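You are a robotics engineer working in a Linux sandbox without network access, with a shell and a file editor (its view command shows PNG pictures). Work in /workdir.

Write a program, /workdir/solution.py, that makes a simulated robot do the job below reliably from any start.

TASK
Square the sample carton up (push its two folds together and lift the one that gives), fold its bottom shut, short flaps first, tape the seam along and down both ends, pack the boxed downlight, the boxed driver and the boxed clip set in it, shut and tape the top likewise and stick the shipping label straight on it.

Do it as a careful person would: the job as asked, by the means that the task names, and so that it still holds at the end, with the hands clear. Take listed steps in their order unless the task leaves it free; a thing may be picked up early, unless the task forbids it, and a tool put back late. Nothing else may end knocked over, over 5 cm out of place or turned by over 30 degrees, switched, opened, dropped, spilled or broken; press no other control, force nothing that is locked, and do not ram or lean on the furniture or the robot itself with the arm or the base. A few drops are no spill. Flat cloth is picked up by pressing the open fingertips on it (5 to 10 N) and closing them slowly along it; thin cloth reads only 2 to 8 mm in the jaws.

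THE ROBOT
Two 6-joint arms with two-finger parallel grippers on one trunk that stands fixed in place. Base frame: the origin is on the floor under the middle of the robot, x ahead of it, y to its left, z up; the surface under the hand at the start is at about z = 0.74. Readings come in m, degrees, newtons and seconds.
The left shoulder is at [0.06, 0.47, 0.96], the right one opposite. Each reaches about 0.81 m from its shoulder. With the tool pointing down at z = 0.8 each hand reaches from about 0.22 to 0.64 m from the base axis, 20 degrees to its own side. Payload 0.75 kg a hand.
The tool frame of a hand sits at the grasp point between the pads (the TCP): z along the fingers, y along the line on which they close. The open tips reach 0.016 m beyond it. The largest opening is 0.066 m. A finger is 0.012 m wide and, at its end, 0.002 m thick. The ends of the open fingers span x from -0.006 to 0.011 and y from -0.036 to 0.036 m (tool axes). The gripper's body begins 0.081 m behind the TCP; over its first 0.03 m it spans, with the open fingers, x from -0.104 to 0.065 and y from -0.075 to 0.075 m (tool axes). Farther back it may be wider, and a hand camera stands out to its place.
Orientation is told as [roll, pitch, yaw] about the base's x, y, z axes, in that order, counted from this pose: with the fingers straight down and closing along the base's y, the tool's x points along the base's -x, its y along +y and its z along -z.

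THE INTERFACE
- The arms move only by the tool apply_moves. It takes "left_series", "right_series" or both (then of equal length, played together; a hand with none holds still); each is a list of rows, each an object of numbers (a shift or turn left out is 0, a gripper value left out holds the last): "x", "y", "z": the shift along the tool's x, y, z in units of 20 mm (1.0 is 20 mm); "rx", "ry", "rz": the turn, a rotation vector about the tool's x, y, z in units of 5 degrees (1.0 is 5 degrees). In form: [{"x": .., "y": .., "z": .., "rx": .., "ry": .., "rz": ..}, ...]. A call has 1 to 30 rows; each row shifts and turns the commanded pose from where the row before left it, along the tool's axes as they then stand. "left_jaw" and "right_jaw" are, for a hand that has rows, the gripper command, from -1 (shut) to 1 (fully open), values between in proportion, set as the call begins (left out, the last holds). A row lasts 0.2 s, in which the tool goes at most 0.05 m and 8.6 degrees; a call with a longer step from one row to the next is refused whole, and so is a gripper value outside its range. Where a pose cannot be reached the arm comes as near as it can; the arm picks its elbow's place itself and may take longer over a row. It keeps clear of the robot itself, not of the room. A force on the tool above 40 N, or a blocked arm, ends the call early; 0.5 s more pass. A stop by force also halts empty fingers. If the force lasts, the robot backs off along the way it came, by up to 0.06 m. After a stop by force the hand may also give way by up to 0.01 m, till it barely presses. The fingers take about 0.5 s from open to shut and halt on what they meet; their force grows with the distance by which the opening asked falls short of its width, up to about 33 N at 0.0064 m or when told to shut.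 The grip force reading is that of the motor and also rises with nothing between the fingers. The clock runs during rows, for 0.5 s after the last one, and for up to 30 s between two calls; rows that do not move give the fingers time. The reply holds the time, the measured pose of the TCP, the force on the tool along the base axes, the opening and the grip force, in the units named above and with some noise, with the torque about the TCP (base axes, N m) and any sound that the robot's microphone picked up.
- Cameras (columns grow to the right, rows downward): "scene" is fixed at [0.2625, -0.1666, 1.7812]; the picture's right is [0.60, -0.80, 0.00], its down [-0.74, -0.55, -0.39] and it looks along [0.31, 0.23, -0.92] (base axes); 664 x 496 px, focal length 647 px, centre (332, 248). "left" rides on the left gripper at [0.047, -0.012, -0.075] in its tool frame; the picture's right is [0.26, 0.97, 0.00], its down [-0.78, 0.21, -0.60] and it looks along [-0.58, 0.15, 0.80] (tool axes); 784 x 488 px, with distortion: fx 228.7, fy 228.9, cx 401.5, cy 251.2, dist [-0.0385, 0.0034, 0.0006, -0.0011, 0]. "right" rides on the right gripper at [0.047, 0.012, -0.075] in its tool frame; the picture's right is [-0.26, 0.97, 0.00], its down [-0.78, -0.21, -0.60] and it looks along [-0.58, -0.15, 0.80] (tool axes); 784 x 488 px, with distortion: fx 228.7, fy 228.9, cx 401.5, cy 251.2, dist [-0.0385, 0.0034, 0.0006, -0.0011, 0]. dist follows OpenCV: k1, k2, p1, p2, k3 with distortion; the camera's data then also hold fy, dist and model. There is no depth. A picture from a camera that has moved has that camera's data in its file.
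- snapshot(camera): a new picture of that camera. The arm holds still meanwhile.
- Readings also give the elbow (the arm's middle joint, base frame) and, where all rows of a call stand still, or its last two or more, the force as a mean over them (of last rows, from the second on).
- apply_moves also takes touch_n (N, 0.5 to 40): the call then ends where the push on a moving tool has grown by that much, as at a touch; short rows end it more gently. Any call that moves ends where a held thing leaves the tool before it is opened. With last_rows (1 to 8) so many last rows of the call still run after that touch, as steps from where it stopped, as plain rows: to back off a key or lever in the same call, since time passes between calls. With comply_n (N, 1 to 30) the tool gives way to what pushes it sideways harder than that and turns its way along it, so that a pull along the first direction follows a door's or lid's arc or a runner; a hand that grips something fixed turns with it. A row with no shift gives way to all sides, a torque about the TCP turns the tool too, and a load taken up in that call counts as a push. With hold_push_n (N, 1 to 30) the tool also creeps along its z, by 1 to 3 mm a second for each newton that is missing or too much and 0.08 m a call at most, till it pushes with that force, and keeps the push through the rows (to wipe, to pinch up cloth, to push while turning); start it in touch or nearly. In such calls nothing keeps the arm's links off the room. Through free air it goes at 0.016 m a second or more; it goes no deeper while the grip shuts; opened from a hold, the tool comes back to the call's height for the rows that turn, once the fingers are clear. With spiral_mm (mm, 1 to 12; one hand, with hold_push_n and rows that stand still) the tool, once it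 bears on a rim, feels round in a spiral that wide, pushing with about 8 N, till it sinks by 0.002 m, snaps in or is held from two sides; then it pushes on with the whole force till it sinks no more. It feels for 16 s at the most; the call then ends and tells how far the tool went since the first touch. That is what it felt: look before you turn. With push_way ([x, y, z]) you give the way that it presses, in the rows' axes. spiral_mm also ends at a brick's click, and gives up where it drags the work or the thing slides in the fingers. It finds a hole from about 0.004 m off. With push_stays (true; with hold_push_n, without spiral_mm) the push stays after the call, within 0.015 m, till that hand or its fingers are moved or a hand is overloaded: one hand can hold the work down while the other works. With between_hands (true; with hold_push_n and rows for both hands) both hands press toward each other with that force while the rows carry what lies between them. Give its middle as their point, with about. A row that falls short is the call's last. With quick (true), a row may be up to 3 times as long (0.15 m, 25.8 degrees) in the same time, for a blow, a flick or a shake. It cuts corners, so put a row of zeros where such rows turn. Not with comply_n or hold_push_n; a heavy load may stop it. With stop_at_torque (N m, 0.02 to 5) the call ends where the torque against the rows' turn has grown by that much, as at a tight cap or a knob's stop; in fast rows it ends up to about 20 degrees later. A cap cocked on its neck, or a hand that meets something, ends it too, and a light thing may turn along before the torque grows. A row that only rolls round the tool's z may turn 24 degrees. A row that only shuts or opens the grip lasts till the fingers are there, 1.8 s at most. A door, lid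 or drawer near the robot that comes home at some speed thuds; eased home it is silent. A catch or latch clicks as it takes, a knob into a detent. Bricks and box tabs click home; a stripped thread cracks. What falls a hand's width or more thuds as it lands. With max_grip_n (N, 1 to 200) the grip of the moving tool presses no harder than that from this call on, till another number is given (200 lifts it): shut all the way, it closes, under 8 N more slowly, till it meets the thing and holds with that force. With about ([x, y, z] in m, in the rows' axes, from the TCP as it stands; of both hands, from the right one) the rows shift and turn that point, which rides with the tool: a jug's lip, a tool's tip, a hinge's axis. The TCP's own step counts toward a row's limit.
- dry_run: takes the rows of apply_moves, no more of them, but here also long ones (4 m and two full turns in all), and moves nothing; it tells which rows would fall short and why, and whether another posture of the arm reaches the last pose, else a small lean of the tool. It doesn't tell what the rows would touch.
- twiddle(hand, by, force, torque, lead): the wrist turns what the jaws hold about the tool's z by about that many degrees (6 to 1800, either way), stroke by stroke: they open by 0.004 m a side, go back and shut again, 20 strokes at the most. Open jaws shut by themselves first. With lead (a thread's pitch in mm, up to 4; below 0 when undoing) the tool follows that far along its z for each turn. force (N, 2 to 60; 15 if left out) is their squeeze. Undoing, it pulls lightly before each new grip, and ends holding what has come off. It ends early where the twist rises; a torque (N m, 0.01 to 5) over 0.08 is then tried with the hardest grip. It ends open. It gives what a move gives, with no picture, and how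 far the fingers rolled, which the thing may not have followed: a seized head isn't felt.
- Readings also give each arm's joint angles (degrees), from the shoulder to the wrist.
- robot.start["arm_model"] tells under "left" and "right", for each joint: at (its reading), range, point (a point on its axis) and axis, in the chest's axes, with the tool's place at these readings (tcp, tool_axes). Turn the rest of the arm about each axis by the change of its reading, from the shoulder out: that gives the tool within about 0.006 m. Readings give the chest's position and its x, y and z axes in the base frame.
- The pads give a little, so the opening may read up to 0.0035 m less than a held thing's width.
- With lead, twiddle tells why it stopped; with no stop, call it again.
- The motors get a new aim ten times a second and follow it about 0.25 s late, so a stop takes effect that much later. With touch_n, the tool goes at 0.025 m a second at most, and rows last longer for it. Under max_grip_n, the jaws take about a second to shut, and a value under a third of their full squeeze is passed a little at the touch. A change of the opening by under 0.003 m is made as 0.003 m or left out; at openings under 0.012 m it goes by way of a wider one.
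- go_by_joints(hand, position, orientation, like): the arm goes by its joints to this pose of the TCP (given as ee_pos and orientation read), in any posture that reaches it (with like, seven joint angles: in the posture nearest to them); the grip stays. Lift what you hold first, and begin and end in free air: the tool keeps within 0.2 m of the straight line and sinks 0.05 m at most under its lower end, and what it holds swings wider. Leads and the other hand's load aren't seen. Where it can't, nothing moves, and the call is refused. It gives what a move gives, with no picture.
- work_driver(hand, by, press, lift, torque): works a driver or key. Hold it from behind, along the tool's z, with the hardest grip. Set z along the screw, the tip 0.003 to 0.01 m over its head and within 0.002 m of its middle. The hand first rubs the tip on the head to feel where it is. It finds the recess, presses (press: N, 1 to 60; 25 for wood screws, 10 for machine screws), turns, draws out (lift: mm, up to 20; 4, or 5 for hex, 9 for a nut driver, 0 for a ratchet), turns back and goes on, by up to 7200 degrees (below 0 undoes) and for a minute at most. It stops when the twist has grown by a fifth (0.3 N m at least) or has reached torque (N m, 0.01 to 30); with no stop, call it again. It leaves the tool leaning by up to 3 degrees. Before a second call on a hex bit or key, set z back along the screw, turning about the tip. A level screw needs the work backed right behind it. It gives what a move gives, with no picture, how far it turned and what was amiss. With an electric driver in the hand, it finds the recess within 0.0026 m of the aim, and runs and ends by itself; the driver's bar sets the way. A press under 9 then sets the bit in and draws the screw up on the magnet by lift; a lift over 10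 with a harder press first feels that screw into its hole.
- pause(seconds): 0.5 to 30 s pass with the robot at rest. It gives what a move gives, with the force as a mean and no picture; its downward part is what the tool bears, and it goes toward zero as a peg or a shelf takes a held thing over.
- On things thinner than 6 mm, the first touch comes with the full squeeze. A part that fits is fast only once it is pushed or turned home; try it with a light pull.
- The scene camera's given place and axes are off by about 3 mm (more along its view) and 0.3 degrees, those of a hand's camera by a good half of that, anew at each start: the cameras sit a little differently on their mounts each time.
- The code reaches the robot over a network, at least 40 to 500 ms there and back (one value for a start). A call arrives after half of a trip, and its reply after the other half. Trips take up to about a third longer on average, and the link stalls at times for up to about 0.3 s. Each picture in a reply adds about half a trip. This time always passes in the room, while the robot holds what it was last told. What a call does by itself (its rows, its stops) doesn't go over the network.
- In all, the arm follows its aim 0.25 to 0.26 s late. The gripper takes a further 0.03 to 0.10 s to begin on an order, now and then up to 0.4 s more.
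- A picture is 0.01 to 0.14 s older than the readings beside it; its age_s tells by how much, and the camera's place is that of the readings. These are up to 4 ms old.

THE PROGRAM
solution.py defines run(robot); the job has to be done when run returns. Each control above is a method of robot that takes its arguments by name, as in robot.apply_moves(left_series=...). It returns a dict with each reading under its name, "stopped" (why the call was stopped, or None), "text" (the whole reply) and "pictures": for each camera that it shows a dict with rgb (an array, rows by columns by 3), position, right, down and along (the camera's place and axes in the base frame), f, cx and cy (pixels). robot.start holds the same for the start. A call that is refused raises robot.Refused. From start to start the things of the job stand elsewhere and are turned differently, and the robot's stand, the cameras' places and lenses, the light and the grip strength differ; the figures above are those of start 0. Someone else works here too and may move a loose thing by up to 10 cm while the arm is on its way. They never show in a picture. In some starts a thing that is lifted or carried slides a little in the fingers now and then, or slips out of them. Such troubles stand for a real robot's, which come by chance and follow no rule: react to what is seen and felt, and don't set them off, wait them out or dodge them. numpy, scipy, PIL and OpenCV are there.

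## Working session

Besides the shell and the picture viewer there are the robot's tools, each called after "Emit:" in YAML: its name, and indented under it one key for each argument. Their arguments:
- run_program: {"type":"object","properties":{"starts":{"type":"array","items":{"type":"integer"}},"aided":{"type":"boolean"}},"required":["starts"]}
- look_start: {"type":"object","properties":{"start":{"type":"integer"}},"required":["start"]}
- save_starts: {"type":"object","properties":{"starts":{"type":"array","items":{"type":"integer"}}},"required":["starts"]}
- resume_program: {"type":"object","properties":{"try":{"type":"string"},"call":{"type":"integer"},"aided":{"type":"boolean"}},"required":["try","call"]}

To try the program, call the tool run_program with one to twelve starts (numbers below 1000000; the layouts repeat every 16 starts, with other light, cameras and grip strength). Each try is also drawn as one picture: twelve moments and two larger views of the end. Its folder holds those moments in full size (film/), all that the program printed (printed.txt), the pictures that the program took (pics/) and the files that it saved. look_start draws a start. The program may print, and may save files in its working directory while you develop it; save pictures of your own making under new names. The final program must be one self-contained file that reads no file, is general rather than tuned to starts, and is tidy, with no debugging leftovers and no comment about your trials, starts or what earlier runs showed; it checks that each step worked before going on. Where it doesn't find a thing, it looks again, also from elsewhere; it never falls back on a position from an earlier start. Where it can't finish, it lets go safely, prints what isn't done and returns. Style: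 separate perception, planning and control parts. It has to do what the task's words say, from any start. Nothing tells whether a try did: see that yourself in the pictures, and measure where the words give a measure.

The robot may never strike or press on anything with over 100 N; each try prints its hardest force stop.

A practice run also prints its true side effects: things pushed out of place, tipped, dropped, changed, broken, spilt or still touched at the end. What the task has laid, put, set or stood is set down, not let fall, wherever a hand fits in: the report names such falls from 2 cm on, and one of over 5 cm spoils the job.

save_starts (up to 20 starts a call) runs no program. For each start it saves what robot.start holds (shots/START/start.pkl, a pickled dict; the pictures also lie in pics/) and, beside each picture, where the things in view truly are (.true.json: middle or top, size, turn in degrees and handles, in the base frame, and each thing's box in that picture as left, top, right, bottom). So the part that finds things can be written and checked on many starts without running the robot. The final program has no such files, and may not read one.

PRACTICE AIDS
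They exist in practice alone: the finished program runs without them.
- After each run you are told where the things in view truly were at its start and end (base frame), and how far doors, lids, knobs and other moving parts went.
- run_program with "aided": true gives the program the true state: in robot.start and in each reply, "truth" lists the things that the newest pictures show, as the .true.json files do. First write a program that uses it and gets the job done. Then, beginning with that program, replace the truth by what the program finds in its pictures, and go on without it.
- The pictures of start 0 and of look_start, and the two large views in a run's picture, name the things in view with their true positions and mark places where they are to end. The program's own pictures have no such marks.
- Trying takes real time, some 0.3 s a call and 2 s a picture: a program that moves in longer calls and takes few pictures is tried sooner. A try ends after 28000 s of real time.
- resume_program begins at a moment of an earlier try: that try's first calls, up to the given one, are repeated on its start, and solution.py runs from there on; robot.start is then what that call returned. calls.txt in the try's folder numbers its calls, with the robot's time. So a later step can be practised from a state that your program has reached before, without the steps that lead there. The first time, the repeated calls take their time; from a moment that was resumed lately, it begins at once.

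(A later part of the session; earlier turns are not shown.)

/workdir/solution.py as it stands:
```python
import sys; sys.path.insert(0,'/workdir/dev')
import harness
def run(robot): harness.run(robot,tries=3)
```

Emit:
run_program:
  starts: [218,217,220,221,222,223,224,225,226,227,228,229]
  aided: true

```text
start 218: the program ran to its end; ended at 2071 s after 1063 calls; force stops 0; side effects: none; picture: runs/106_start218/film.png
truly, at the start (base frame, m): sample carton middle [0.474, -0.017, 0.742], turned -97.0 degrees; boxed downlight middle [0.457, 0.318, 0.761], turned -152.0 degrees; sample carton inside top [0.43, -0.012, 0.828], turned -97.0 degrees; boxed driver middle [0.287, 0.178, 0.756], turned -74.0 degrees; boxed clip set middle [0.296, 0.343, 0.755], turned 62.0 degrees; shipping label middle [0.635, -0.248, 0.815], turned -100.0 degrees; sample carton back bottom flap middle [0.361, -0.175, 0.752], turned to 0.0 degrees (shut 90.0, open 0.0); sample carton front bottom flap middle [0.381, -0.006, 0.742], turned to 0.0 degrees (shut 90.0, open 0.0); sample carton left bottom flap middle [0.389, 0.028, 0.749], turned to 0.0 degrees (shut 90.0, open 0.0); sample carton back wall middle [0.454, -0.186, 0.752], turned to 178.0 degrees (shut 90.0, open 0.0); sample carton left wall middle [0.478, 0.018, 0.749], turned to 2.0 degrees (shut 90.0, open 0.0); sample carton back top flap middle [0.547, -0.197, 0.752], turned to 0.0 degrees (shut 90.0, open 0.0); sample carton front top flap middle [0.567, -0.028, 0.742], turned to 0.0 degrees (shut 90.0, open 0.0); sample carton left top flap middle [0.567, 0.007, 0.749], turned to 0.0 degrees (shut 90.0, open 0.0); leaflet middle [0.764, 0.056, 0.873], turned -90.0 degrees; label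 feeder middle [0.661, -0.252, 0.777], turned -100.0 degrees
truly, at the end (base frame, m): sample carton middle [0.346, -0.116, 0.792], turned 151.0 degrees; shipping label middle [0.368, -0.075, 0.845], turned -120.0 degrees
truly, parts that move: sample carton back bottom flap turns from 90 (shut) to 0 (open) degrees: 0 at the start, -0.1 to 90.4 on the way, 89.9 at the end; sample carton front bottom flap turns from 90 (shut) to 0 (open) degrees: 0 at the start, -0.5 to 90.4 on the way, 90 at the end; sample carton left bottom flap turns from 90 (shut) to 0 (open) degrees: 0 at the start, 0 to 153.6 on the way, 89.7 at the end; sample carton back wall turns from 90 (shut) to 0 (open) degrees: 178 at the start, 45 to 178 on the way, 92 at the end; sample carton left wall turns from 90 (shut) to 0 (open) degrees: 2 at the start, 2 to 135 on the way, 88 at the end; sample carton back top flap turns from 90 (shut) to 0 (open) degrees: 0 at the start, -2 to 90.3 on the way, 90 at the end; sample carton front top flap turns from 90 (shut) to 0 (open) degrees: 0 at the start, -3.2 to 90.3 on the way, 90.2 at the end; sample carton left top flap turns from 90 (shut) to 0 (open) degrees: 0 at the start, 0 to 124 on the way, 90 at the end

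start 217: the program ran to its end; ended at 1790 s after 935 calls; force stops 0; side effects: none; picture: runs/106_start217/film.png
truly, at the start (base frame, m): sample carton middle [0.375, -0.019, 0.742], turned -90.0 degrees; boxed downlight middle [0.545, 0.195, 0.761], turned -158.0 degrees; sample carton inside top [0.33, -0.019, 0.828], turned -90.0 degrees; boxed driver middle [0.396, 0.333, 0.756], turned -171.0 degrees; boxed clip set middle [0.391, 0.218, 0.755], turned 64.0 degrees; shipping label middle [0.61, -0.304, 0.815], turned -90.0 degrees; sample carton left bottom flap middle [0.285, 0.016, 0.749], turned to 0.0 degrees (shut 90.0, open 0.0); sample carton left wall middle [0.375, 0.016, 0.749], turned to 2.0 degrees (shut 90.0, open 0.0); sample carton front bottom flap middle [0.281, -0.019, 0.742], turned to 0.0 degrees (shut 90.0, open 0.0); sample carton left top flap middle [0.465, 0.016, 0.749], turned to 0.0 degrees (shut 90.0, open 0.0); sample carton back bottom flap middle [0.281, -0.189, 0.752], turned to 0.0 degrees (shut 90.0, open 0.0); sample carton front top flap middle [0.469, -0.019, 0.742], turned to 0.0 degrees (shut 90.0, open 0.0); sample carton back wall middle [0.375, -0.189, 0.752], turned to 178.0 degrees (shut 90.0, open 0.0); sample carton back top flap middle [0.469, -0.189, 0.752], turned to 0.0 degrees (shut 90.0, open 0.0)
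truly, at the end (base frame, m): sample carton middle [0.346, -0.118, 0.792], turned 150.0 degrees; shipping label middle [0.366, -0.074, 0.845], turned -120.0 degrees; red tape gun middle [0.392, -0.456, 0.769], turned 6.0 degrees
truly, parts that move: sample carton left bottom flap turns from 90 (shut) to 0 (open) degrees: 0 at the start, 0 to 153.5 on the way, 89.7 at the end; sample carton left wall turns from 90 (shut) to 0 (open) degrees: 2 at the start, 2 to 135 on the way, 87.9 at the end; sample carton front bottom flap turns from 90 (shut) to 0 (open) degrees: 0 at the start, -0.4 to 90.4 on the way, 90 at the end; sample carton left top flap turns from 90 (shut) to 0 (open) degrees: 0 at the start, 0 to 123.3 on the way, 89.9 at the end; sample carton back bottom flap turns from 90 (shut) to 0 (open) degrees: 0 at the start, -0.2 to 90.4 on the way, 89.9 at the end; sample carton front top flap turns from 90 (shut) to 0 (open) degrees: 0 at the start, -3 to 90.3 on the way, 90.1 at the end; sample carton back wall turns from 90 (shut) to 0 (open) degrees: 178 at the start, 45 to 178 on the way, 92.1 at the end; sample carton back top flap turns from 90 (shut) to 0 (open) degrees: 0 at the start, -1.7 to 90.3 on the way, 89.9 at the end

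start 220: the program ran to its end; ended at 2051 s after 953 calls; force stops 0; side effects: none; picture: runs/106_start220/film.png
truly, at the start (base frame, m): sample carton middle [0.427, -0.102, 0.742], turned -88.0 degrees; boxed downlight middle [0.651, 0.137, 0.761], turned 67.0 degrees; sample carton inside top [0.382, -0.104, 0.828], turned -88.0 degrees; boxed driver middle [0.413, 0.124, 0.756], turned 97.0 degrees; boxed clip set middle [0.547, 0.334, 0.755], turned 90.0 degrees; shipping label middle [0.713, -0.28, 0.815], turned -70.0 degrees; sample carton left bottom flap middle [0.336, -0.07, 0.749], turned to 0.0 degrees (shut 90.0, open 0.0); sample carton front bottom flap middle [0.333, -0.106, 0.742], turned to 0.0 degrees (shut 90.0, open 0.0); sample carton left wall middle [0.425, -0.067, 0.749], turned to 2.0 degrees (shut 90.0, open 0.0); sample carton back bottom flap middle [0.339, -0.275, 0.752], turned to 0.0 degrees (shut 90.0, open 0.0); sample carton back wall middle [0.433, -0.272, 0.752], turned to 178.0 degrees (shut 90.0, open 0.0); sample carton left top flap middle [0.515, -0.064, 0.749], turned to 0.0 degrees (shut 90.0, open 0.0); sample carton front top flap middle [0.521, -0.099, 0.742], turned to 0.0 degrees (shut 90.0, open 0.0); sample carton back top flap middle [0.527, -0.269, 0.752], turned to 0.0 degrees (shut 90.0, open 0.0)
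truly, at the end (base frame, m): sample carton middle [0.38, -0.117, 0.792], turned 151.0 degrees; shipping label middle [0.399, -0.074, 0.845], turned -120.0 degrees
truly, parts that move: sample carton left bottom flap turns from 90 (shut) to 0 (open) degrees: 0 at the start, 0 to 153.8 on the way, 89.7 at the end; sample carton front bottom flap turns from 90 (shut) to 0 (open) degrees: 0 at the start, 0 to 90.4 on the way, 89.9 at the end; sample carton left wall turns from 90 (shut) to 0 (open) degrees: 2 at the start, 2 to 135 on the way, 87.8 at the end; sample carton back bottom flap turns from 90 (shut) to 0 (open) degrees: 0 at the start, -0.6 to 90.4 on the way, 89.8 at the end; sample carton back wall turns from 90 (shut) to 0 (open) degrees: 178 at the start, 45 to 178 on the way, 92.2 at the end; sample carton left top flap turns from 90 (shut) to 0 (open) degrees: 0 at the start, 0 to 124.2 on the way, 89.8 at the end; sample carton front top flap turns from 90 (shut) to 0 (open) degrees: 0 at the start, -3.3 to 90.3 on the way, 90.1 at the end; sample carton back top flap turns from 90 (shut) to 0 (open) degrees: 0 at the start, -1.6 to 90.3 on the way, 89.7 at the end
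Trouble: the left arm's joints cannot follow at [ 0.4 -0.1  0.9]: [53. 61. 22. 18. 68. 57.]

start 221: the program ran to its end; ended at 1849 s after 992 calls; force stops 0; side effects: none; picture: runs/106_start221/film.png
truly, at the start (base frame, m): sample carton middle [0.35, -0.073, 0.742], turned -103.0 degrees; boxed downlight middle [0.545, 0.239, 0.761], turned 69.0 degrees; sample carton inside top [0.306, -0.063, 0.828], turned -103.0 degrees; boxed driver middle [0.356, 0.312, 0.756], turned 36.0 degrees; boxed clip set middle [0.263, 0.189, 0.755], turned -166.0 degrees; shipping label middle [0.723, -0.276, 0.815], turned -102.0 degrees; sample carton left bottom flap middle [0.27, -0.019, 0.749], turned to 0.0 degrees (shut 90.0, open 0.0); sample carton front bottom flap middle [0.258, -0.052, 0.742], turned to 0.0 degrees (shut 90.0, open 0.0); sample carton left wall middle [0.357, -0.039, 0.749], turned to 2.0 degrees (shut 90.0, open 0.0); sample carton back bottom flap middle [0.221, -0.218, 0.752], turned to 0.0 degrees (shut 90.0, open 0.0); sample carton back wall middle [0.312, -0.239, 0.752], turned to 178.0 degrees (shut 90.0, open 0.0); sample carton left top flap middle [0.445, -0.059, 0.749], turned to 0.0 degrees (shut 90.0, open 0.0); sample carton front top flap middle [0.441, -0.094, 0.742], turned to 0.0 degrees (shut 90.0, open 0.0); sample carton back top flap middle [0.404, -0.259, 0.752], turned to 0.0 degrees (shut 90.0, open 0.0)
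truly, at the end (base frame, m): sample carton middle [0.345, -0.115, 0.792], turned 150.0 degrees; shipping label middle [0.365, -0.073, 0.845], turned -120.0 degrees; red tape gun middle [0.48, -0.416, 0.769], turned 11.0 degrees
truly, parts that move: sample carton left bottom flap turns from 90 (shut) to 0 (open) degrees: 0 at the start, 0 to 153.9 on the way, 89.7 at the end; sample carton front bottom flap turns from 90 (shut) to 0 (open) degrees: 0 at the start, -0.6 to 90.4 on the way, 90 at the end; sample carton left wall turns from 90 (shut) to 0 (open) degrees: 2 at the start, 2 to 135 on the way, 87.8 at the end; sample carton back bottom flap turns from 90 (shut) to 0 (open) degrees: 0 at the start, -0.4 to 90.4 on the way, 89.9 at the end; sample carton back wall turns from 90 (shut) to 0 (open) degrees: 178 at the start, 45 to 178 on the way, 92.2 at the end; sample carton left top flap turns from 90 (shut) to 0 (open) degrees: 0 at the start, 0 to 122.7 on the way, 89.9 at the end; sample carton front top flap turns from 90 (shut) to 0 (open) degrees: 0 at the start, -2.6 to 90.3 on the way, 90.1 at the end; sample carton back top flap turns from 90 (shut) to 0 (open) degrees: 0 at the start, -2 to 90.3 on the way, 89.9 at the end
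Trouble: the left hand is held up by something
Trouble: a move was stopped: stopped in row 4 (left hand): the held thing left the tool; the commanded pose is now the measured one

start 222: the program ran to its end; ended at 1988 s after 1018 calls; force stops 0; side effects: none; picture: runs/106_start222/film.png
truly, at the start (base frame, m): sample carton middle [0.413, -0.025, 0.742], turned -68.0 degrees; boxed downlight middle [0.536, 0.162, 0.761], turned -4.0 degrees; sample carton inside top [0.372, -0.042, 0.828], turned -68.0 degrees; boxed driver middle [0.61, 0.044, 0.756], turned -107.0 degrees; boxed clip set middle [0.585, 0.306, 0.755], turned -115.0 degrees; shipping label middle [0.68, -0.275, 0.815], turned -115.0 degrees; sample carton left wall middle [0.4, 0.008, 0.749], turned to 2.0 degrees (shut 90.0, open 0.0); sample carton left bottom flap middle [0.316, -0.026, 0.749], turned to 0.0 degrees (shut 90.0, open 0.0); sample carton left top flap middle [0.483, 0.042, 0.749], turned to 0.0 degrees (shut 90.0, open 0.0); sample carton front bottom flap middle [0.326, -0.06, 0.742], turned to 0.0 degrees (shut 90.0, open 0.0); sample carton front top flap middle [0.5, 0.011, 0.742], turned to 0.0 degrees (shut 90.0, open 0.0); sample carton back bottom flap middle [0.39, -0.217, 0.752], turned to 0.0 degrees (shut 90.0, open 0.0); sample carton back wall middle [0.477, -0.182, 0.752], turned to 178.0 degrees (shut 90.0, open 0.0); sample carton back top flap middle [0.564, -0.147, 0.752], turned to 0.0 degrees (shut 90.0, open 0.0)
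truly, at the end (base frame, m): sample carton middle [0.35, -0.123, 0.792], turned 151.0 degrees; shipping label middle [0.368, -0.08, 0.845], turned -120.0 degrees; red tape gun middle [0.366, -0.407, 0.769], turned 6.0 degrees
truly, parts that move: sample carton left wall turns from 90 (shut) to 0 (open) degrees: 2 at the start, 2 to 135 on the way, 88 at the end; sample carton left bottom flap turns from 90 (shut) to 0 (open) degrees: 0 at the start, 0 to 153.6 on the way, 89.7 at the end; sample carton left top flap turns from 90 (shut) to 0 (open) degrees: 0 at the start, 0 to 122.5 on the way, 89.8 at the end; sample carton front bottom flap turns from 90 (shut) to 0 (open) degrees: 0 at the start, -0.1 to 90.4 on the way, 89.9 at the end; sample carton front top flap turns from 90 (shut) to 0 (open) degrees: 0 at the start, -2.2 to 90.3 on the way, 90.1 at the end; sample carton back bottom flap turns from 90 (shut) to 0 (open) degrees: 0 at the start, 0 to 90.4 on the way, 89.9 at the end; sample carton back wall turns from 90 (shut) to 0 (open) degrees: 178 at the start, 45 to 178 on the way, 92 at the end; sample carton back top flap turns from 90 (shut) to 0 (open) degrees: 0 at the start, -2.3 to 90.3 on the way, 89.9 at the end
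Trouble: a move was stopped: stopped in row 4 (left hand): the held thing left the tool; the commanded pose is now the measured one

start 223: the program ran to its end; ended at 1964 s after 950 calls; force stops 0; side effects: none; picture: runs/106_start223/film.png
truly, at the start (base frame, m): sample carton middle [0.441, 0.066, 0.742], turned -95.0 degrees; boxed downlight middle [0.574, 0.36, 0.761], turned 77.0 degrees; sample carton inside top [0.396, 0.07, 0.828], turned -95.0 degrees; boxed driver middle [0.454, 0.29, 0.756], turned -92.0 degrees; boxed clip set middle [0.341, 0.255, 0.755], turned 166.0 degrees; shipping label middle [0.705, -0.274, 0.815], turned -112.0 degrees; sample carton left bottom flap middle [0.354, 0.109, 0.749], turned to 0.0 degrees (shut 90.0, open 0.0); sample carton back bottom flap middle [0.332, -0.095, 0.752], turned to 0.0 degrees (shut 90.0, open 0.0); sample carton left wall middle [0.444, 0.101, 0.749], turned to 2.0 degrees (shut 90.0, open 0.0); sample carton front bottom flap middle [0.347, 0.075, 0.742], turned to 0.0 degrees (shut 90.0, open 0.0); sample carton back wall middle [0.426, -0.103, 0.752], turned to 178.0 degrees (shut 90.0, open 0.0); sample carton left top flap middle [0.534, 0.093, 0.749], turned to 0.0 degrees (shut 90.0, open 0.0); sample carton front top flap middle [0.534, 0.058, 0.742], turned to 0.0 degrees (shut 90.0, open 0.0); sample carton back top flap middle [0.519, -0.111, 0.752], turned to 0.0 degrees (shut 90.0, open 0.0)
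truly, at the end (base frame, m): sample carton middle [0.343, -0.119, 0.792], turned 150.0 degrees; shipping label middle [0.361, -0.078, 0.845], turned -120.0 degrees; red tape gun middle [0.449, -0.362, 0.769], turned 10.0 degrees
truly, parts that move: sample carton left bottom flap turns from 90 (shut) to 0 (open) degrees: 0 at the start, 0 to 153.7 on the way, 89.7 at the end; sample carton back bottom flap turns from 90 (shut) to 0 (open) degrees: 0 at the start, -0.2 to 90.4 on the way, 90 at the end; sample carton left wall turns from 90 (shut) to 0 (open) degrees: 2 at the start, 2 to 135 on the way, 88 at the end; sample carton front bottom flap turns from 90 (shut) to 0 (open) degrees: 0 at the start, 0 to 90.4 on the way, 90 at the end; sample carton back wall turns from 90 (shut) to 0 (open) degrees: 178 at the start, 45 to 178 on the way, 92 at the end; sample carton left top flap turns from 90 (shut) to 0 (open) degrees: 0 at the start, 0 to 124.4 on the way, 89.9 at the end; sample carton front top flap turns from 90 (shut) to 0 (open) degrees: 0 at the start, -2.3 to 90.3 on the way, 90.1 at the end; sample carton back top flap turns from 90 (shut) to 0 (open) degrees: 0 at the start, -1.5 to 90.3 on the way, 89.9 at the end
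Trouble: the driver is not in the hand
Trouble: a move was stopped: stopped in row 4 (left hand): the held thing left the tool; the commanded pose is now the measured one

start 224: the program ran to its end; ended at 1858 s after 938 calls; force stops 0; side effects: none; picture: runs/106_start224/film.png
truly, at the start (base frame, m): sample carton middle [0.475, 0.081, 0.742], turned -90.0 degrees; boxed downlight middle [0.659, 0.42, 0.761], turned 134.0 degrees; sample carton inside top [0.43, 0.081, 0.828], turned -90.0 degrees; boxed driver middle [0.39, 0.306, 0.756], turned -177.0 degrees; boxed clip set middle [0.688, 0.228, 0.755], turned -43.0 degrees; shipping label middle [0.71, -0.204, 0.815], turned -90.0 degrees; sample carton back bottom flap middle [0.381, -0.089, 0.752], turned to 0.0 degrees (shut 90.0, open 0.0); sample carton left bottom flap middle [0.385, 0.116, 0.749], turned to 0.0 degrees (shut 90.0, open 0.0); sample carton back wall middle [0.475, -0.089, 0.752], turned to 178.0 degrees (shut 90.0, open 0.0); sample carton front bottom flap middle [0.381, 0.081, 0.742], turned to 0.0 degrees (shut 90.0, open 0.0); sample carton left wall middle [0.475, 0.116, 0.749], turned to 2.0 degrees (shut 90.0, open 0.0); sample carton back top flap middle [0.569, -0.089, 0.752], turned to 0.0 degrees (shut 90.0, open 0.0); sample carton left top flap middle [0.565, 0.116, 0.749], turned to 0.0 degrees (shut 90.0, open 0.0); sample carton front top flap middle [0.569, 0.081, 0.742], turned to 0.0 degrees (shut 90.0, open 0.0); red tape gun middle [0.499, -0.357, 0.769], turned 5.0 degrees
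truly, at the end (base frame, m): sample carton middle [0.377, -0.117, 0.792], turned 150.0 degrees; shipping label middle [0.4, -0.073, 0.845], turned -120.0 degrees
truly, parts that move: sample carton back bottom flap turns from 90 (shut) to 0 (open) degrees: 0 at the start, -0.4 to 90.4 on the way, 89.8 at the end; sample carton left bottom flap turns from 90 (shut) to 0 (open) degrees: 0 at the start, 0 to 153.9 on the way, 89.7 at the end; sample carton back wall turns from 90 (shut) to 0 (open) degrees: 178 at the start, 45 to 178 on the way, 92.2 at the end; sample carton front bottom flap turns from 90 (shut) to 0 (open) degrees: 0 at the start, 0 to 90.4 on the way, 90 at the end; sample carton left wall turns from 90 (shut) to 0 (open) degrees: 2 at the start, 2 to 135 on the way, 87.8 at the end; sample carton back top flap turns from 90 (shut) to 0 (open) degrees: 0 at the start, -1.6 to 90.3 on the way, 89.9 at the end; sample carton left top flap turns from 90 (shut) to 0 (open) degrees: 0 at the start, 0 to 123.8 on the way, 89.9 at the end; sample carton front top flap turns from 90 (shut) to 0 (open) degrees: 0 at the start, -2.5 to 90.3 on the way, 90.1 at the end

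start 225: the program ran to its end; ended at 1799 s after 937 calls; force stops 0; side effects: none; picture: runs/106_start225/film.png
truly, at the start (base frame, m): boxed downlight middle [0.456, 0.383, 0.761], turned -96.0 degrees; sample carton inside top [0.434, 0.04, 0.828], turned -125.0 degrees; boxed driver middle [0.34, 0.224, 0.756], turned 52.0 degrees; boxed clip set middle [0.237, 0.282, 0.755], turned -101.0 degrees; shipping label middle [0.686, -0.228, 0.815], turned -74.0 degrees; sample carton back bottom flap middle [0.296, -0.071, 0.752], turned to 0.0 degrees (shut 90.0, open 0.0); sample carton back wall middle [0.373, -0.125, 0.752], turned to 178.0 degrees (shut 90.0, open 0.0); sample carton back top flap middle [0.45, -0.179, 0.752], turned to 0.0 degrees (shut 90.0, open 0.0); sample carton front bottom flap middle [0.394, 0.068, 0.742], turned to 0.0 degrees (shut 90.0, open 0.0); sample carton left bottom flap middle [0.417, 0.094, 0.749], turned to 0.0 degrees (shut 90.0, open 0.0); sample carton left wall middle [0.491, 0.043, 0.749], turned to 2.0 degrees (shut 90.0, open 0.0); sample carton front top flap middle [0.547, -0.04, 0.742], turned to 0.0 degrees (shut 90.0, open 0.0); sample carton left top flap middle [0.564, -0.009, 0.749], turned to 0.0 degrees (shut 90.0, open 0.0)
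truly, at the end (base frame, m): sample carton middle [0.346, -0.122, 0.792], turned 151.0 degrees; shipping label middle [0.365, -0.078, 0.845], turned -120.0 degrees; red tape gun middle [0.447, -0.43, 0.769], turned -6.0 degrees
truly, parts that move: sample carton back bottom flap turns from 90 (shut) to 0 (open) degrees: 0 at the start, -0.2 to 90.4 on the way, 89.9 at the end; sample carton back wall turns from 90 (shut) to 0 (open) degrees: 178 at the start, 45 to 178 on the way, 92 at the end; sample carton back top flap turns from 90 (shut) to 0 (open) degrees: 0 at the start, -1.8 to 90.3 on the way, 89.9 at the end; sample carton front bottom flap turns from 90 (shut) to 0 (open) degrees: 0 at the start, -0.2 to 90.4 on the way, 90 at the end; sample carton left bottom flap turns from 90 (shut) to 0 (open) degrees: 0 at the start, 0 to 153.9 on the way, 89.7 at the end; sample carton left wall turns from 90 (shut) to 0 (open) degrees: 2 at the start, 2 to 135 on the way, 88 at the end; sample carton front top flap turns from 90 (shut) to 0 (open) degrees: 0 at the start, -4 to 90.3 on the way, 90.1 at the end; sample carton left top flap turns from 90 (shut) to 0 (open) degrees: 0 at the start, 0 to 124.4 on the way, 89.9 at the end

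start 226: the program ran to its end; ended at 2137 s after 1139 calls; force stops 0; side effects: none; picture: runs/106_start226/film.png
truly, at the start (base frame, m): sample carton middle [0.375, -0.019, 0.742], turned -90.0 degrees; boxed downlight middle [0.459, 0.278, 0.761], turned -105.0 degrees; sample carton inside top [0.33, -0.019, 0.828], turned -90.0 degrees; boxed driver middle [0.582, -0.021, 0.756], turned 45.0 degrees; boxed clip set middle [0.221, 0.209, 0.755], turned -92.0 degrees; shipping label middle [0.61, -0.304, 0.815], turned -90.0 degrees; sample carton back wall middle [0.375, -0.189, 0.752], turned to 178.0 degrees (shut 90.0, open 0.0); sample carton back bottom flap middle [0.281, -0.189, 0.752], turned to 0.0 degrees (shut 90.0, open 0.0); sample carton front bottom flap middle [0.281, -0.019, 0.742], turned to 0.0 degrees (shut 90.0, open 0.0); sample carton left bottom flap middle [0.285, 0.016, 0.749], turned to 0.0 degrees (shut 90.0, open 0.0); sample carton left wall middle [0.375, 0.016, 0.749], turned to 2.0 degrees (shut 90.0, open 0.0); sample carton back top flap middle [0.469, -0.189, 0.752], turned to 0.0 degrees (shut 90.0, open 0.0); sample carton front top flap middle [0.469, -0.019, 0.742], turned to 0.0 degrees (shut 90.0, open 0.0); sample carton left top flap middle [0.465, 0.016, 0.749], turned to 0.0 degrees (shut 90.0, open 0.0); red tape gun middle [0.399, -0.457, 0.769], turned 5.0 degrees; label feeder middle [0.636, -0.304, 0.777], turned -90.0 degrees
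truly, at the end (base frame, m): sample carton middle [0.348, -0.122, 0.792], turned 150.0 degrees; shipping label middle [0.367, -0.078, 0.845], turned -120.0 degrees; red tape gun middle [0.401, -0.45, 0.769], turned 6.0 degrees
truly, parts that move: sample carton back wall turns from 90 (shut) to 0 (open) degrees: 178 at the start, 45 to 178 on the way, 92 at the end; sample carton back bottom flap turns from 90 (shut) to 0 (open) degrees: 0 at the start, -0.3 to 90.4 on the way, 89.9 at the end; sample carton front bottom flap turns from 90 (shut) to 0 (open) degrees: 0 at the start, 0 to 90.4 on the way, 90 at the end; sample carton left bottom flap turns from 90 (shut) to 0 (open) degrees: 0 at the start, 0 to 153.8 on the way, 89.7 at the end; sample carton left wall turns from 90 (shut) to 0 (open) degrees: 2 at the start, 2 to 135 on the way, 88 at the end; sample carton back top flap turns from 90 (shut) to 0 (open) degrees: 0 at the start, -3 to 90.3 on the way, 89.9 at the end; sample carton front top flap turns from 90 (shut) to 0 (open) degrees: 0 at the start, -2.7 to 90.3 on the way, 90 at the end; sample carton left top flap turns from 90 (shut) to 0 (open) degrees: 0 at the start, 0 to 123.8 on the way, 89.8 at the end
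Trouble: a move was stopped: stopped in row 4 (left hand): the held thing left the tool; the commanded pose is now the measured one

start 227: the program ran to its end; ended at 1794 s after 908 calls; force stops 0; side effects: none; picture: runs/106_start227/film.png
truly, at the start (base frame, m): sample carton middle [0.375, -0.019, 0.742], turned -90.0 degrees; boxed downlight middle [0.511, 0.307, 0.761], turned -18.0 degrees; sample carton inside top [0.33, -0.019, 0.828], turned -90.0 degrees; boxed driver middle [0.406, 0.17, 0.756], turned 120.0 degrees; boxed clip set middle [0.256, 0.273, 0.755], turned -83.0 degrees; shipping label middle [0.61, -0.304, 0.815], turned -90.0 degrees; sample carton left wall middle [0.375, 0.016, 0.749], turned to 2.0 degrees (shut 90.0, open 0.0); sample carton left top flap middle [0.465, 0.016, 0.749], turned to 0.0 degrees (shut 90.0, open 0.0); sample carton left bottom flap middle [0.285, 0.016, 0.749], turned to 0.0 degrees (shut 90.0, open 0.0); sample carton back wall middle [0.375, -0.189, 0.752], turned to 178.0 degrees (shut 90.0, open 0.0); sample carton back bottom flap middle [0.281, -0.189, 0.752], turned to 0.0 degrees (shut 90.0, open 0.0); sample carton front bottom flap middle [0.281, -0.019, 0.742], turned to 0.0 degrees (shut 90.0, open 0.0); sample carton front top flap middle [0.469, -0.019, 0.742], turned to 0.0 degrees (shut 90.0, open 0.0); sample carton back top flap middle [0.469, -0.189, 0.752], turned to 0.0 degrees (shut 90.0, open 0.0); leaflet middle [0.764, 0.056, 0.873], turned -90.0 degrees; red tape gun middle [0.399, -0.457, 0.769], turned 5.0 degrees
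truly, at the end (base frame, m): sample carton middle [0.347, -0.122, 0.792], turned 150.0 degrees; shipping label middle [0.365, -0.08, 0.845], turned -120.0 degrees; red tape gun middle [0.395, -0.446, 0.769], turned 8.0 degrees
truly, parts that move: sample carton left wall turns from 90 (shut) to 0 (open) degrees: 2 at the start, 2 to 135 on the way, 87.8 at the end; sample carton left top flap turns from 90 (shut) to 0 (open) degrees: 0 at the start, 0 to 124.4 on the way, 89.9 at the end; sample carton left bottom flap turns from 90 (shut) to 0 (open) degrees: 0 at the start, 0 to 154.5 on the way, 89.7 at the end; sample carton back wall turns from 90 (shut) to 0 (open) degrees: 178 at the start, 45 to 178 on the way, 92.2 at the end; sample carton back bottom flap turns from 90 (shut) to 0 (open) degrees: 0 at the start, -0.5 to 90.4 on the way, 89.9 at the end; sample carton front bottom flap turns from 90 (shut) to 0 (open) degrees: 0 at the start, -0.3 to 90.4 on the way, 90 at the end; sample carton front top flap turns from 90 (shut) to 0 (open) degrees: 0 at the start, -3 to 90.3 on the way, 90.1 at the end; sample carton back top flap turns from 90 (shut) to 0 (open) degrees: 0 at the start, -1.4 to 90.3 on the way, 89.9 at the end

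start 228: the program ran to its end; ended at 1866 s after 967 calls; force stops 0; side effects: none; picture: runs/106_start228/film.png
truly, at the start (base frame, m): sample carton middle [0.394, -0.026, 0.742], turned -96.0 degrees; boxed downlight middle [0.493, 0.248, 0.761], turned -69.0 degrees; sample carton inside top [0.35, -0.021, 0.828], turned -96.0 degrees; boxed driver middle [0.589, 0.053, 0.756], turned 93.0 degrees; boxed clip set middle [0.275, 0.23, 0.755], turned 177.0 degrees; shipping label middle [0.584, -0.246, 0.815], turned -89.0 degrees; sample carton left wall middle [0.398, 0.009, 0.749], turned to 2.0 degrees (shut 90.0, open 0.0); sample carton left bottom flap middle [0.308, 0.019, 0.749], turned to 0.0 degrees (shut 90.0, open 0.0); sample carton left top flap middle [0.487, -0.001, 0.749], turned to 0.0 degrees (shut 90.0, open 0.0); sample carton front bottom flap middle [0.301, -0.016, 0.742], turned to 0.0 degrees (shut 90.0, open 0.0); sample carton front top flap middle [0.487, -0.036, 0.742], turned to 0.0 degrees (shut 90.0, open 0.0); sample carton back bottom flap middle [0.282, -0.185, 0.752], turned to 0.0 degrees (shut 90.0, open 0.0); sample carton back wall middle [0.376, -0.195, 0.752], turned to 178.0 degrees (shut 90.0, open 0.0); sample carton back top flap middle [0.469, -0.205, 0.752], turned to 0.0 degrees (shut 90.0, open 0.0); leaflet middle [0.73, 0.047, 0.873], turned -91.0 degrees; label feeder middle [0.61, -0.246, 0.777], turned -89.0 degrees
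truly, at the end (base frame, m): sample carton middle [0.342, -0.12, 0.792], turned 151.0 degrees; shipping label middle [0.362, -0.076, 0.845], turned -119.0 degrees; red tape gun middle [0.459, -0.443, 0.769], turned 8.0 degrees
truly, parts that move: sample carton left wall turns from 90 (shut) to 0 (open) degrees: 2 at the start, 2 to 135 on the way, 88 at the end; sample carton left bottom flap turns from 90 (shut) to 0 (open) degrees: 0 at the start, 0 to 154.8 on the way, 89.7 at the end; sample carton left top flap turns from 90 (shut) to 0 (open) degrees: 0 at the start, 0 to 124.4 on the way, 89.8 at the end; sample carton front bottom flap turns from 90 (shut) to 0 (open) degrees: 0 at the start, -0.1 to 90.4 on the way, 90 at the end; sample carton front top flap turns from 90 (shut) to 0 (open) degrees: 0 at the start, -2.3 to 90.3 on the way, 90.1 at the end; sample carton back bottom flap turns from 90 (shut) to 0 (open) degrees: 0 at the start, -0.3 to 90.4 on the way, 89.9 at the end; sample carton back wall turns from 90 (shut) to 0 (open) degrees: 178 at the start, 45 to 178 on the way, 92 at the end; sample carton back top flap turns from 90 (shut) to 0 (open) degrees: 0 at the start, -3.5 to 90.3 on the way, 89.9 at the end

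start 229: the program ran to its end; ended at 1784 s after 945 calls; force stops 1, the hardest at 40 N; side effects: none; picture: runs/106_start229/film.png
truly, at the start (base frame, m): sample carton middle [0.375, 0.131, 0.742], turned -90.0 degrees; boxed downlight middle [0.588, 0.186, 0.761], turned -106.0 degrees; sample carton inside top [0.33, 0.131, 0.828], turned -90.0 degrees; boxed driver middle [0.493, 0.364, 0.756], turned 97.0 degrees; boxed clip set middle [0.281, 0.358, 0.755], turned -4.0 degrees; shipping label middle [0.61, -0.154, 0.815], turned -90.0 degrees; sample carton back wall middle [0.375, -0.039, 0.752], turned to 178.0 degrees (shut 90.0, open 0.0); sample carton back bottom flap middle [0.281, -0.039, 0.752], turned to 0.0 degrees (shut 90.0, open 0.0); sample carton back top flap middle [0.469, -0.039, 0.752], turned to 0.0 degrees (shut 90.0, open 0.0); sample carton front bottom flap middle [0.281, 0.131, 0.742], turned to 0.0 degrees (shut 90.0, open 0.0); sample carton left wall middle [0.375, 0.166, 0.749], turned to 2.0 degrees (shut 90.0, open 0.0); sample carton left bottom flap middle [0.285, 0.166, 0.749], turned to 0.0 degrees (shut 90.0, open 0.0); sample carton front top flap middle [0.469, 0.131, 0.742], turned to 0.0 degrees (shut 90.0, open 0.0); sample carton left top flap middle [0.465, 0.166, 0.749], turned to 0.0 degrees (shut 90.0, open 0.0); red tape gun middle [0.399, -0.307, 0.769], turned 5.0 degrees; label feeder middle [0.636, -0.154, 0.777], turned -90.0 degrees
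truly, at the end (base frame, m): sample carton middle [0.345, -0.07, 0.792], turned 151.0 degrees; shipping label middle [0.365, -0.026, 0.845], turned -120.0 degrees; red tape gun middle [0.392, -0.301, 0.769], turned 5.0 degrees
truly, parts that move: sample carton back wall turns from 90 (shut) to 0 (open) degrees: 178 at the start, 45 to 178 on the way, 92.1 at the end; sample carton back bottom flap turns from 90 (shut) to 0 (open) degrees: 0 at the start, 0 to 90.4 on the way, 89.9 at the end; sample carton back top flap turns from 90 (shut) to 0 (open) degrees: 0 at the start, -2 to 90.3 on the way, 89.9 at the end; sample carton front bottom flap turns from 90 (shut) to 0 (open) degrees: 0 at the start, -0.5 to 90.4 on the way, 90 at the end; sample carton left wall turns from 90 (shut) to 0 (open) degrees: 2 at the start, 2 to 135 on the way, 87.9 at the end; sample carton left bottom flap turns from 90 (shut) to 0 (open) degrees: 0 at the start, 0 to 153.5 on the way, 89.7 at the end; sample carton front top flap turns from 90 (shut) to 0 (open) degrees: 0 at the start, -1.6 to 90.3 on the way, 90.1 at the end; sample carton left top flap turns from 90 (shut) to 0 (open) degrees: 0 at the start, 0 to 123.2 on the way, 89.8 at the end
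Trouble: a move was stopped: stopped in row 21 (left hand): the force on the tool passed its limit at 40 N (the readings are from after the stop); the commanded pose is now the measured one
```

```bash
cd /workdir; cp dev/final_105.py solution.py; for d in runs/106_start*; do echo "== $d"; grep -h "TROUBLE\|EXC\|CLOSE.* 0\.[0-7]" $d/log.txt | sed 's/a move was stopped: stopped in//; s/; the commanded pose is now the measured one//; s/ (the readings are from after the stop)//' | cut -c1-210; grep -h " seam " $d/log.txt | wc -l; done; grep -h CLOSE runs/106_start*/log.txt | awk '{print $(NF-1),$NF}' | sort | uniq -c | tr '\n' ';'
```

```text
== runs/106_start217
2
== runs/106_start218
3
== runs/106_start220
920/1984 TROUBLE OutOfReach the left arm's joints cannot follow at [ 0.4 -0.1  0.9]: [53. 61. 22. 18. 68. 57.] press_label:3124 move:2198 course:2082 trace:1226
2
== runs/106_start221
81/127    CLOSE downlight 0.34
82/128 TROUBLE Trouble the left hand is held up by something make_room:2520 <genexpr>:2520 set_aside:2539 transfer:2573 pick_box:2587
542/1034 TROUBLE Trouble  row 4 (left hand): the held thing left the tool pack:3041 put_in:3063 pick_box:2591 move:2202 play:2220
2
== runs/106_start222
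530/1079 TROUBLE Trouble  row 4 (left hand): the held thing left the tool pack:3041 put_in:3063 pick_box:2591 move:2202 play:2220
2
== runs/106_start223
81/135    CLOSE driver 0.44
85/142 TROUBLE Trouble the driver is not in the hand make_room:2520 <genexpr>:2520 set_aside:2539 transfer:2573 pick_box:2594
491/1054 TROUBLE Trouble  row 4 (left hand): the held thing left the tool pack:3041 put_in:3063 pick_box:2591 move:2202 play:2220
2
== runs/106_start224
2
== runs/106_start225
2
== runs/106_start226
533/1049 TROUBLE Trouble  row 4 (left hand): the held thing left the tool pack:3041 put_in:3063 pick_box:2591 move:2202 play:2220
3
== runs/106_start227
2
== runs/106_start228
2
== runs/106_start229
155/260 TROUBLE Trouble  row 21 (left hand): the force on the tool passed its limit at 40 N square_up:2631 overbend:2666 move:2202 play:2220 check:2236
2
      1 downlight 0.34;      1 downlight 0.93;      3 downlight 0.96;      4 downlight 0.97;      6 downlight 0.98;      8 downlight 0.99;      2 downlight 1.00;      1 driver 0.44;     22 driver 1.00;     18 set 1.00;
```

```bash
cd /workdir; cat dev/tl.sh; dev/tl.sh "106_start218" | cut -c1-200; dev/tl.sh "106_start226" | cut -c1-200
```

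```text
#!/bin/bash
# tl.sh RUN_startN : compact taping log
python3 - "$@" <<'P'
import re,sys,glob
for d in sorted(sum((glob.glob('/workdir/runs/'+a) for a in sys.argv[1:]),[])):
    out=['##',d.split('/')[-1]]; pr=[]
    for l in open(d+'/log.txt'):
        l=re.sub(r' +',' ',l).replace('[ ','[').replace(' ]',']'); call=l.split('/')[0]
        m=re.search(r' pry (\S+) borne (\S+) op (\S+)',l)
        if m: pr.append(m.groups())
        m=re.search(r' G (.*?) true \[(.*?)\]',l)
        if m:
            tag=m[1].split(); p=[int(v) for v in m[2].split()]; at='(%d %d)'%tuple(p[1:]); b=''
            if pr: b='%s%s@%d'%(pr[0][1][1:]+'>' if len(pr)>1 and tag[0]=='run' else '',pr[-1][1].lstrip('0'),float(pr[-1][0])); op=pr[-1][2]; pr=[]
            if tag[0]=='ready': out.append('\n  %s%s %s'%('F' if p[0]<0 else 'N',call,at))
            elif tag[0]=='z': out.append('%s op%s'%(b,op)+(' OFF' if tag[3]=='-1' else ''))
            elif tag[0]=='seen': out.append('saw %s %s %s'%(tag[1],tag[2],at))
            elif tag[0]=='run': out.append('| %s %s'%(b,at)+(' OFF' if tag[2]=='p-1' else ''))
            elif tag[0] in('on','end'): out.append('T%s'%at)
        m=re.search(r' seam \[(.*?)\] \[(.*?)\] \[(.*?)\]',l)
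        if m: out.append('\n  => [%s] %d [%s]'%(m[1],min(map(int,m[2].split())),m[3]))
        if 'TROUBLE' in l: out.append('\n  '+l[:150].strip())
    print(' '.join(out))
P
## 106_start218 
  F331 (4 -33) .86@14 op25.5 saw 10 -37 (0 -40) | .55>.89@16 (0 -53) | .82>.96@18 (6 -17) T(1 9) T(0 9) 
  N389 (-7 -25) .93@21 op28.0 saw 9 -32 (3 -29) | .60>1.02@23 (0 -49) | .76@23 (0 -27) | .83@23 (0 -8) 
  => [44 43 43] 42 [91 83 80] 
  F767 (2 -32) .90@13 op24.8 saw 3 -42 (-1 -40) | .82>.97@14 (-1 -47) | .66>.92@16 (-2 -9) T(4 9) T(-2 9) 
  N826 (-6 -22) .88@20 op27.8 saw 13 -31 (11 -27) | .59>1.03@23 (12 -48) | 1.05@23 (15 -29) | .76@23 (15 -10) 
  => [41 40 44] -1 [69 62 57] T(1 9) T(-6 9) 
  => [40 41 45] 46 [69 63 56]
## 106_start226 
  F357 (2 -37) .87@20 op26.7 saw -6 -36 (-5 -39) | .73>.90@21 (-5 -52) | .72>.99@23 (-6 -14) T(1 8) T(-8 9) 
  N417 (-15 -23) .90@18 op27.3 saw 10 -36 (-6 -34) | .56>1.04@21 (-7 -51) | .76>1.03@23 (-6 -32) | .90@23 (-5 -10) 
  => [40 46 44] 47 [97 91 85] 
  533/1049 TROUBLE Trouble a move was stopped: stopped in row 4 (left hand): the held thing left the tool; the commanded pose is now the measured one pa 
  F794 (1 -38) .87@15 op25.8 saw -2 -37 (-1 -39) | .78>.88@18 (-3 -50) | .78>.94@20 (-3 -13) T(-1 8) T(-7 9) 
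  N848 (-16 -21) .87@18 op27.3 saw -3 -37 (-14 -33) | .60>.97@20 (-14 -47) | 1.00@20 (-10 -31) | .88@20 (-10 -12) 
  => [43 41 48] 46 [2 2 48] T(-3 9) T(-7 9) 
  N983 (-12 -24) .94@23 op28.1 saw 36 -28 (30 -22) 
  N1005 (0 -23) .97@2 op27.8 saw 7 -27 (4 -24) | .64>1.23@4 (1 -47) | 1.25@4 (1 -30) | 1.26@4 (3 -13) 
  => [40 36 49] 46 [80 70 60]
```

```bash
cd /workdir; awk -F/ '$1>=745 && $1<=830' runs/106_start218/log.txt | grep -v "pry .* borne" | cut -c1-215; sed -n '/def land_on_top/,/def hold_seam/p' dev/src/60_job.py | grep -v "#dev"; sed -n '/^def rolling/,/^def plan_leaving/p' dev/src/47_plan_tape.py; awk -F/ '$1>=140 && $1<=175' runs/106_start229/log.txt | cut -c1-200
```

```text
746/1520 T est [ 517. -475.  769.] 30 red tape gun [ 516 -473  769] yaw 30.0 tilt 0
746/1520    lift 16 0 -35 6.749476260799355
746/1520    lift 16 0 -35 6.749476260799355
751/1529 T est [ 516. -475.  769.] 30 red tape gun [ 516 -473  769] yaw 30.0 tilt 0
751/1529    lift 16 0 -35 6.832005610450679
753/1542     at gun l [340 -29 851] miss [-10  -8   0   0   0  -2] F [ 0 -4 16] op 65 q [ 70  33  88 -41  35  65] | r [ 479 -512  746] miss [ 1 -1  0  0  0  0] F [-5  0  3] op 44 q [ -12   39   93 -164  -58  -48] |
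758/1551    in hand [-0.1  0.   1.2 -6.6 11.  -1.1] 129 220
758/1551       tracked [ 0.1 -0.2  1.6 -7.2 10.7 -1.2  0.5 -0.1  0.9  0.  -0.  -0.1] 131 220
763/1559    in hand [ 2.  -1.8  2.  -4.   6.2 -0.5] 176 242
763/1559       tracked [ 1.7 -1.   1.1 -3.7  6.9  0.1  1.3  0.7 -0.5  0.1  0.9  0.1] 176 251
767/1565 G ready true [-144    2  -32] est [-146    5  -35] aim [-146    5  -36] turn [-0.1  0.8 -0.1] F [ 5  3 -2] tw 0.02 op 21.7 box [386 -38 792] 151 q [ 17  33  91 -61 -47  69]
771/1572 HEARD rip
772/1573 HEARD rip
774/1575 G z -36 pry 13 rips 2 true [-144    2  -32] est [-99   6 -13] aim [-98   5  -9] turn [-0.2  1.2 12.9] F [-1  3 -4] tw -0.88 op 24.8 box [386 -38 792] 151 q [ 18  33  91 -63 -48  83]
777/1577    pressed [ 5.2 -1.6  0.4 -4.2  5.1 11.2] 140 251
777/1577       tracked [ 4.2 -1.3  0.2 -3.5  7.7 12.6  2.8  1.6 -1.5 -0.   0.5  0.2] 138 253
777/1577 G seen 3 -42 true [-135   -1  -40] est [-99   6 -13] aim [-98   5  -9] turn [-0.4  2.4 13.6] F [-1  2 -5] tw -0.86 op 24.8 box [386 -38 792] 151 q [ 18  33  91 -63 -48  83]
778/1580 HEARD rip
781/1583 G run -47 p14 rips 3 true [-135   -1  -47] est [-98   6 -18] aim [-95   5 -17] turn [-0.4  2.4 14.6] F [-1  3 -3] tw -0.91 op 25.0 box [386 -38 792] 151 q [ 17  34  92 -61 -49  82]
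782/1586 HEARD rip
783/1587 HEARD rip
785/1589 G run -2 p16 rips 5 true [-134   -2   -9] est [-93   7  26] aim [-90   5  33] turn [-0.5  2.8 16.3] F [-2  2 -5] tw -0.92 op 26.0 box [386 -38 792] 151 q [ 17  30  90 -67 -46  92]
790/1594    in hand [ 7.2 -1.   3.1 -3.7 13.4  0.5] 133 247
790/1594       tracked [ 6.9 -0.9  2.8 -3.8 13.5  0.5  1.8  3.3 -1.1 -0.1  1.1  0.5] 149 250
795/1604 HEARD rip
798/1607 G on top 5 true [-110    4    9] est [-109    0    6] aim [-108    0    6] turn [-0.5  2.6  0.3] F [1 0 6] tw 0.15 op 21.7 box [386 -38 792] 150 q [ 34  11 110 -42 -30  28]
799/1610 HEARD rip, rip
801/1612 G third rips 3 true [-50  12   9] est [-45   1   5] aim [-40   0   6] turn [-0.1  0.4  1.6] F [-1 -4  3] tw -0.09 op 21.7 box [386 -38 792] 150 q [ 44   7 115 -22 -26  11]
808/1631 HEARD rip, snap, rip
811/1632    in hand [ 6.4 -1.2  2.8 -3.6  8.4  0.5] 106 243
811/1632       tracked [ 6.2 -1.   2.5 -3.6  8.6  0.6  1.8  3.  -2.2  0.   1.2  0.4] 108 240
812/1640 HEARD rip
814/1641 G end rips 6 true [109  -2   9] est [115  -3   7] aim [122   0   7] turn [-0.   0.2  1.4] F [-2  4  3] tw -0.10 op 21.7 box [386 -38 792] 150 q [ 70   9 114  33 -30 -34]
820/1649    in hand [ 5.3  2.9 -0.1  0.3 10.   0.1] 129 245
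820/1649       tracked [ 5.9 -0.6  4.  -4.4  7.2 -1.   2.9  2.5 -0.8 -0.1  1.3  0.2] 106 245
826/1661 G ready true [143  -6 -22] est [145  -2 -29] aim [146  -2 -28] turn [-0.4  2.   1.8] F [ 1 -3 -5] tw 0.38 op 21.7 box [386 -38 792] 150 q [ 95  33 102  54 -58 -87]
830/1668 HEARD rip
    def land_on_top(self):
        """Presses the roller on the seam close to its far end, and gives the carton's frame as it is felt."""
        rig, frame = self.rig, self.carton.frame
        for inside in (0.016, 0.028):
            coming = [on_top(-END - 0.018, gap=0.012, slope=95), on_top(inside - END, gap=0.012)]
            rig.move(right=[frame @ roller for roller in coming], speed=0.08)
            self.see_held_gun()
            rig.move(right=[frame @ on_top(inside - END, gap=0.008)], speed=0.05, settle=True)
            lower = rig.press(-Z, right=frame @ on_top(inside - END, 9))["right"]
            if lower < 0.012:
                return frame.shifted(-lower * Z)
        raise Trouble("the roller slips off the carton's edge")

    def tape_top(self):
        """Runs the roller along the seam. The left hand gives way to it once the tape holds the flaps."""
        rig, arm, frame = self.rig, self.right, self.carton.frame
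        seam = self.land_on_top()
        rig.move(right=[seam @ on_top(-0.04, 9)], speed=0.03)
        rig.move(left=[frame @ holding_seam(0).shifted([0.01, 0, 0.02]), frame @ holding_aside(up=0.02)], settle=True)
        rig.press(-Z, left=frame @ holding_aside(8))
        rig.move(right=[seam @ on_top(END - 0.04, 9)], speed=0.03)
        height = arm.aim.origin[2]
        self.see_held_gun()
        seam = seam.shifted(Z * (arm.aim.origin[2] - height))
        rig.move(right=[seam @ on_top(END - 0.002, 9)], speed=0.03)
        rig.move(right=[frame @ on_top(END - 0.002, gap=0.01)], speed=0.05)

    def hold_seam(self):
def rolling(x, z, slope, push=(0, 0)):
    """The roller in the carton's frame, z above the shut flaps. The handle rises toward +x with the slope."""
    return Frame([x, 0, LID + z], turn(Z, 180) @ turn(Y, slope) @ np.column_stack([X, Z, -Y]), [push[0], 0, push[1]])


def pried(roller, angle):
    """The aim for a roller that the hand presses on by turning the gun about the grip."""
    grip = Frame(GUN_GRIP.origin - ROLLER)
    return (roller @ grip @ Frame(axes=turn(Z, angle)) @ grip.inverse()).pushing(roller.push)


# The near wall takes no steeper gun: the strip of tape that runs down to the roller would lean on its edge.
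WALL_SLOPES = {FAR_END: 110.0, NEAR_END: 35.0}
# Heights on an end wall: where the roller is first pressed on, and to which it then runs.
WALL_STARTS = {FAR_END: -0.036, NEAR_END: -0.028}
WALL_RUNS = {FAR_END: (-0.053, -0.008), NEAR_END: (-0.057, -0.033, -0.014)}
# How far sideways of its aim the roller ends at the first, second and third press, as the handle shifts in the jaws.
WALL_DRIFTS = {FAR_END: (-0.005, -0.002, -0.002), NEAR_END: (0.002, -0.004, -0.004)}
# The torque about the grip with which the roller is to bear at the first, second and third taping; the widest pry.
WALL_TORQUES, MOST_PRY = (0.85, 0.93, 1.0), 23.0


def on_wall(end, z, pry=0.0, force=0.0, gap=0.0):
    """The roller on the wall at one end of the seam."""
    return pried(rolling(end * (END + ROLLER_RADIUS + gap), z, WALL_SLOPES[end], (-end * force, 0)), end * pry)


def on_top(x, force=0.0, gap=0.0, slope=80.0):
    """The roller on the seam. At this slope it lies right under the grip, so the push does not pry."""
    return rolling(x, ROLLER_RADIUS + gap, slope, (0, -force))


def plan_leaving_seam():
148/241 C seen 257/268 doubt 0.2 [251, 251, 251] [(0, 0), (0, 0)] est [388  34 786] yaw 90.0 th 30 up [0 0 0 0] | true [386  96 828] yaw 90.4 top [100   1   0] th=83
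148/241    slide 0.04
155/260 STOPPED stopped in row 21 (left hand): the force on the tool passed its limit at 40 N (the readings are from after the stop); the commanded pose is now the measured one
155/260 TEXT apply_moves stops so far: 1, the hardest at 40 N
155/260 TROUBLE Trouble a move was stopped: stopped in row 21 (left hand): the force on the tool passed its limit at 40 N (the readings are from after the stop); the commanded pose is now the measured
155/260      l [394 231 742] miss [0 0 0 0 0 0] F [2 0 1] op 0 q [ 17  33 121  76  38 -48] | r [386 -86 883] miss [0 0 0 0 0 0] F [2 0 2] op 46 q [ 35  21 107  64  42 -10] |
156/262 TEXT apply_moves stops so far: 1, the hardest at 40 N
157/263 TEXT apply_moves stops so far: 1, the hardest at 40 N
158/267 TEXT apply_moves stops so far: 1, the hardest at 40 N
159/267 TEXT go_by_joints stops so far: 1, the hardest at 40 N
160/269 TEXT apply_moves stops so far: 1, the hardest at 40 N
161/271 TEXT apply_moves stops so far: 1, the hardest at 40 N
162/274 TEXT apply_moves stops so far: 1, the hardest at 40 N
163/275 TEXT go_by_joints stops so far: 1, the hardest at 40 N
164/276 TEXT pause stops so far: 1, the hardest at 40 N
167/276 C seen 267/279 doubt 0.2 [15, 261, 261, 261] [(0, 0), (0, 0)] est [392  15 783] yaw 88.9 th 27 up [0 0 0 0] | true [391  79 828] yaw 89.4 top [100  -1   0] th=83
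167/276    slide 0.02
168/280 TEXT apply_moves stops so far: 1, the hardest at 40 N
169/284 TEXT apply_moves stops so far: 1, the hardest at 40 N
170/286 TEXT apply_moves stops so far: 1, the hardest at 40 N
171/288 TEXT apply_moves stops so far: 1, the hardest at 40 N
172/289 TEXT apply_moves stops so far: 1, the hardest at 40 N
173/290 TEXT apply_moves stops so far: 1, the hardest at 40 N
174/297 TEXT apply_moves stops so far: 1, the hardest at 40 N
175/298 TEXT apply_moves stops so far: 1, the hardest at 40 N
```

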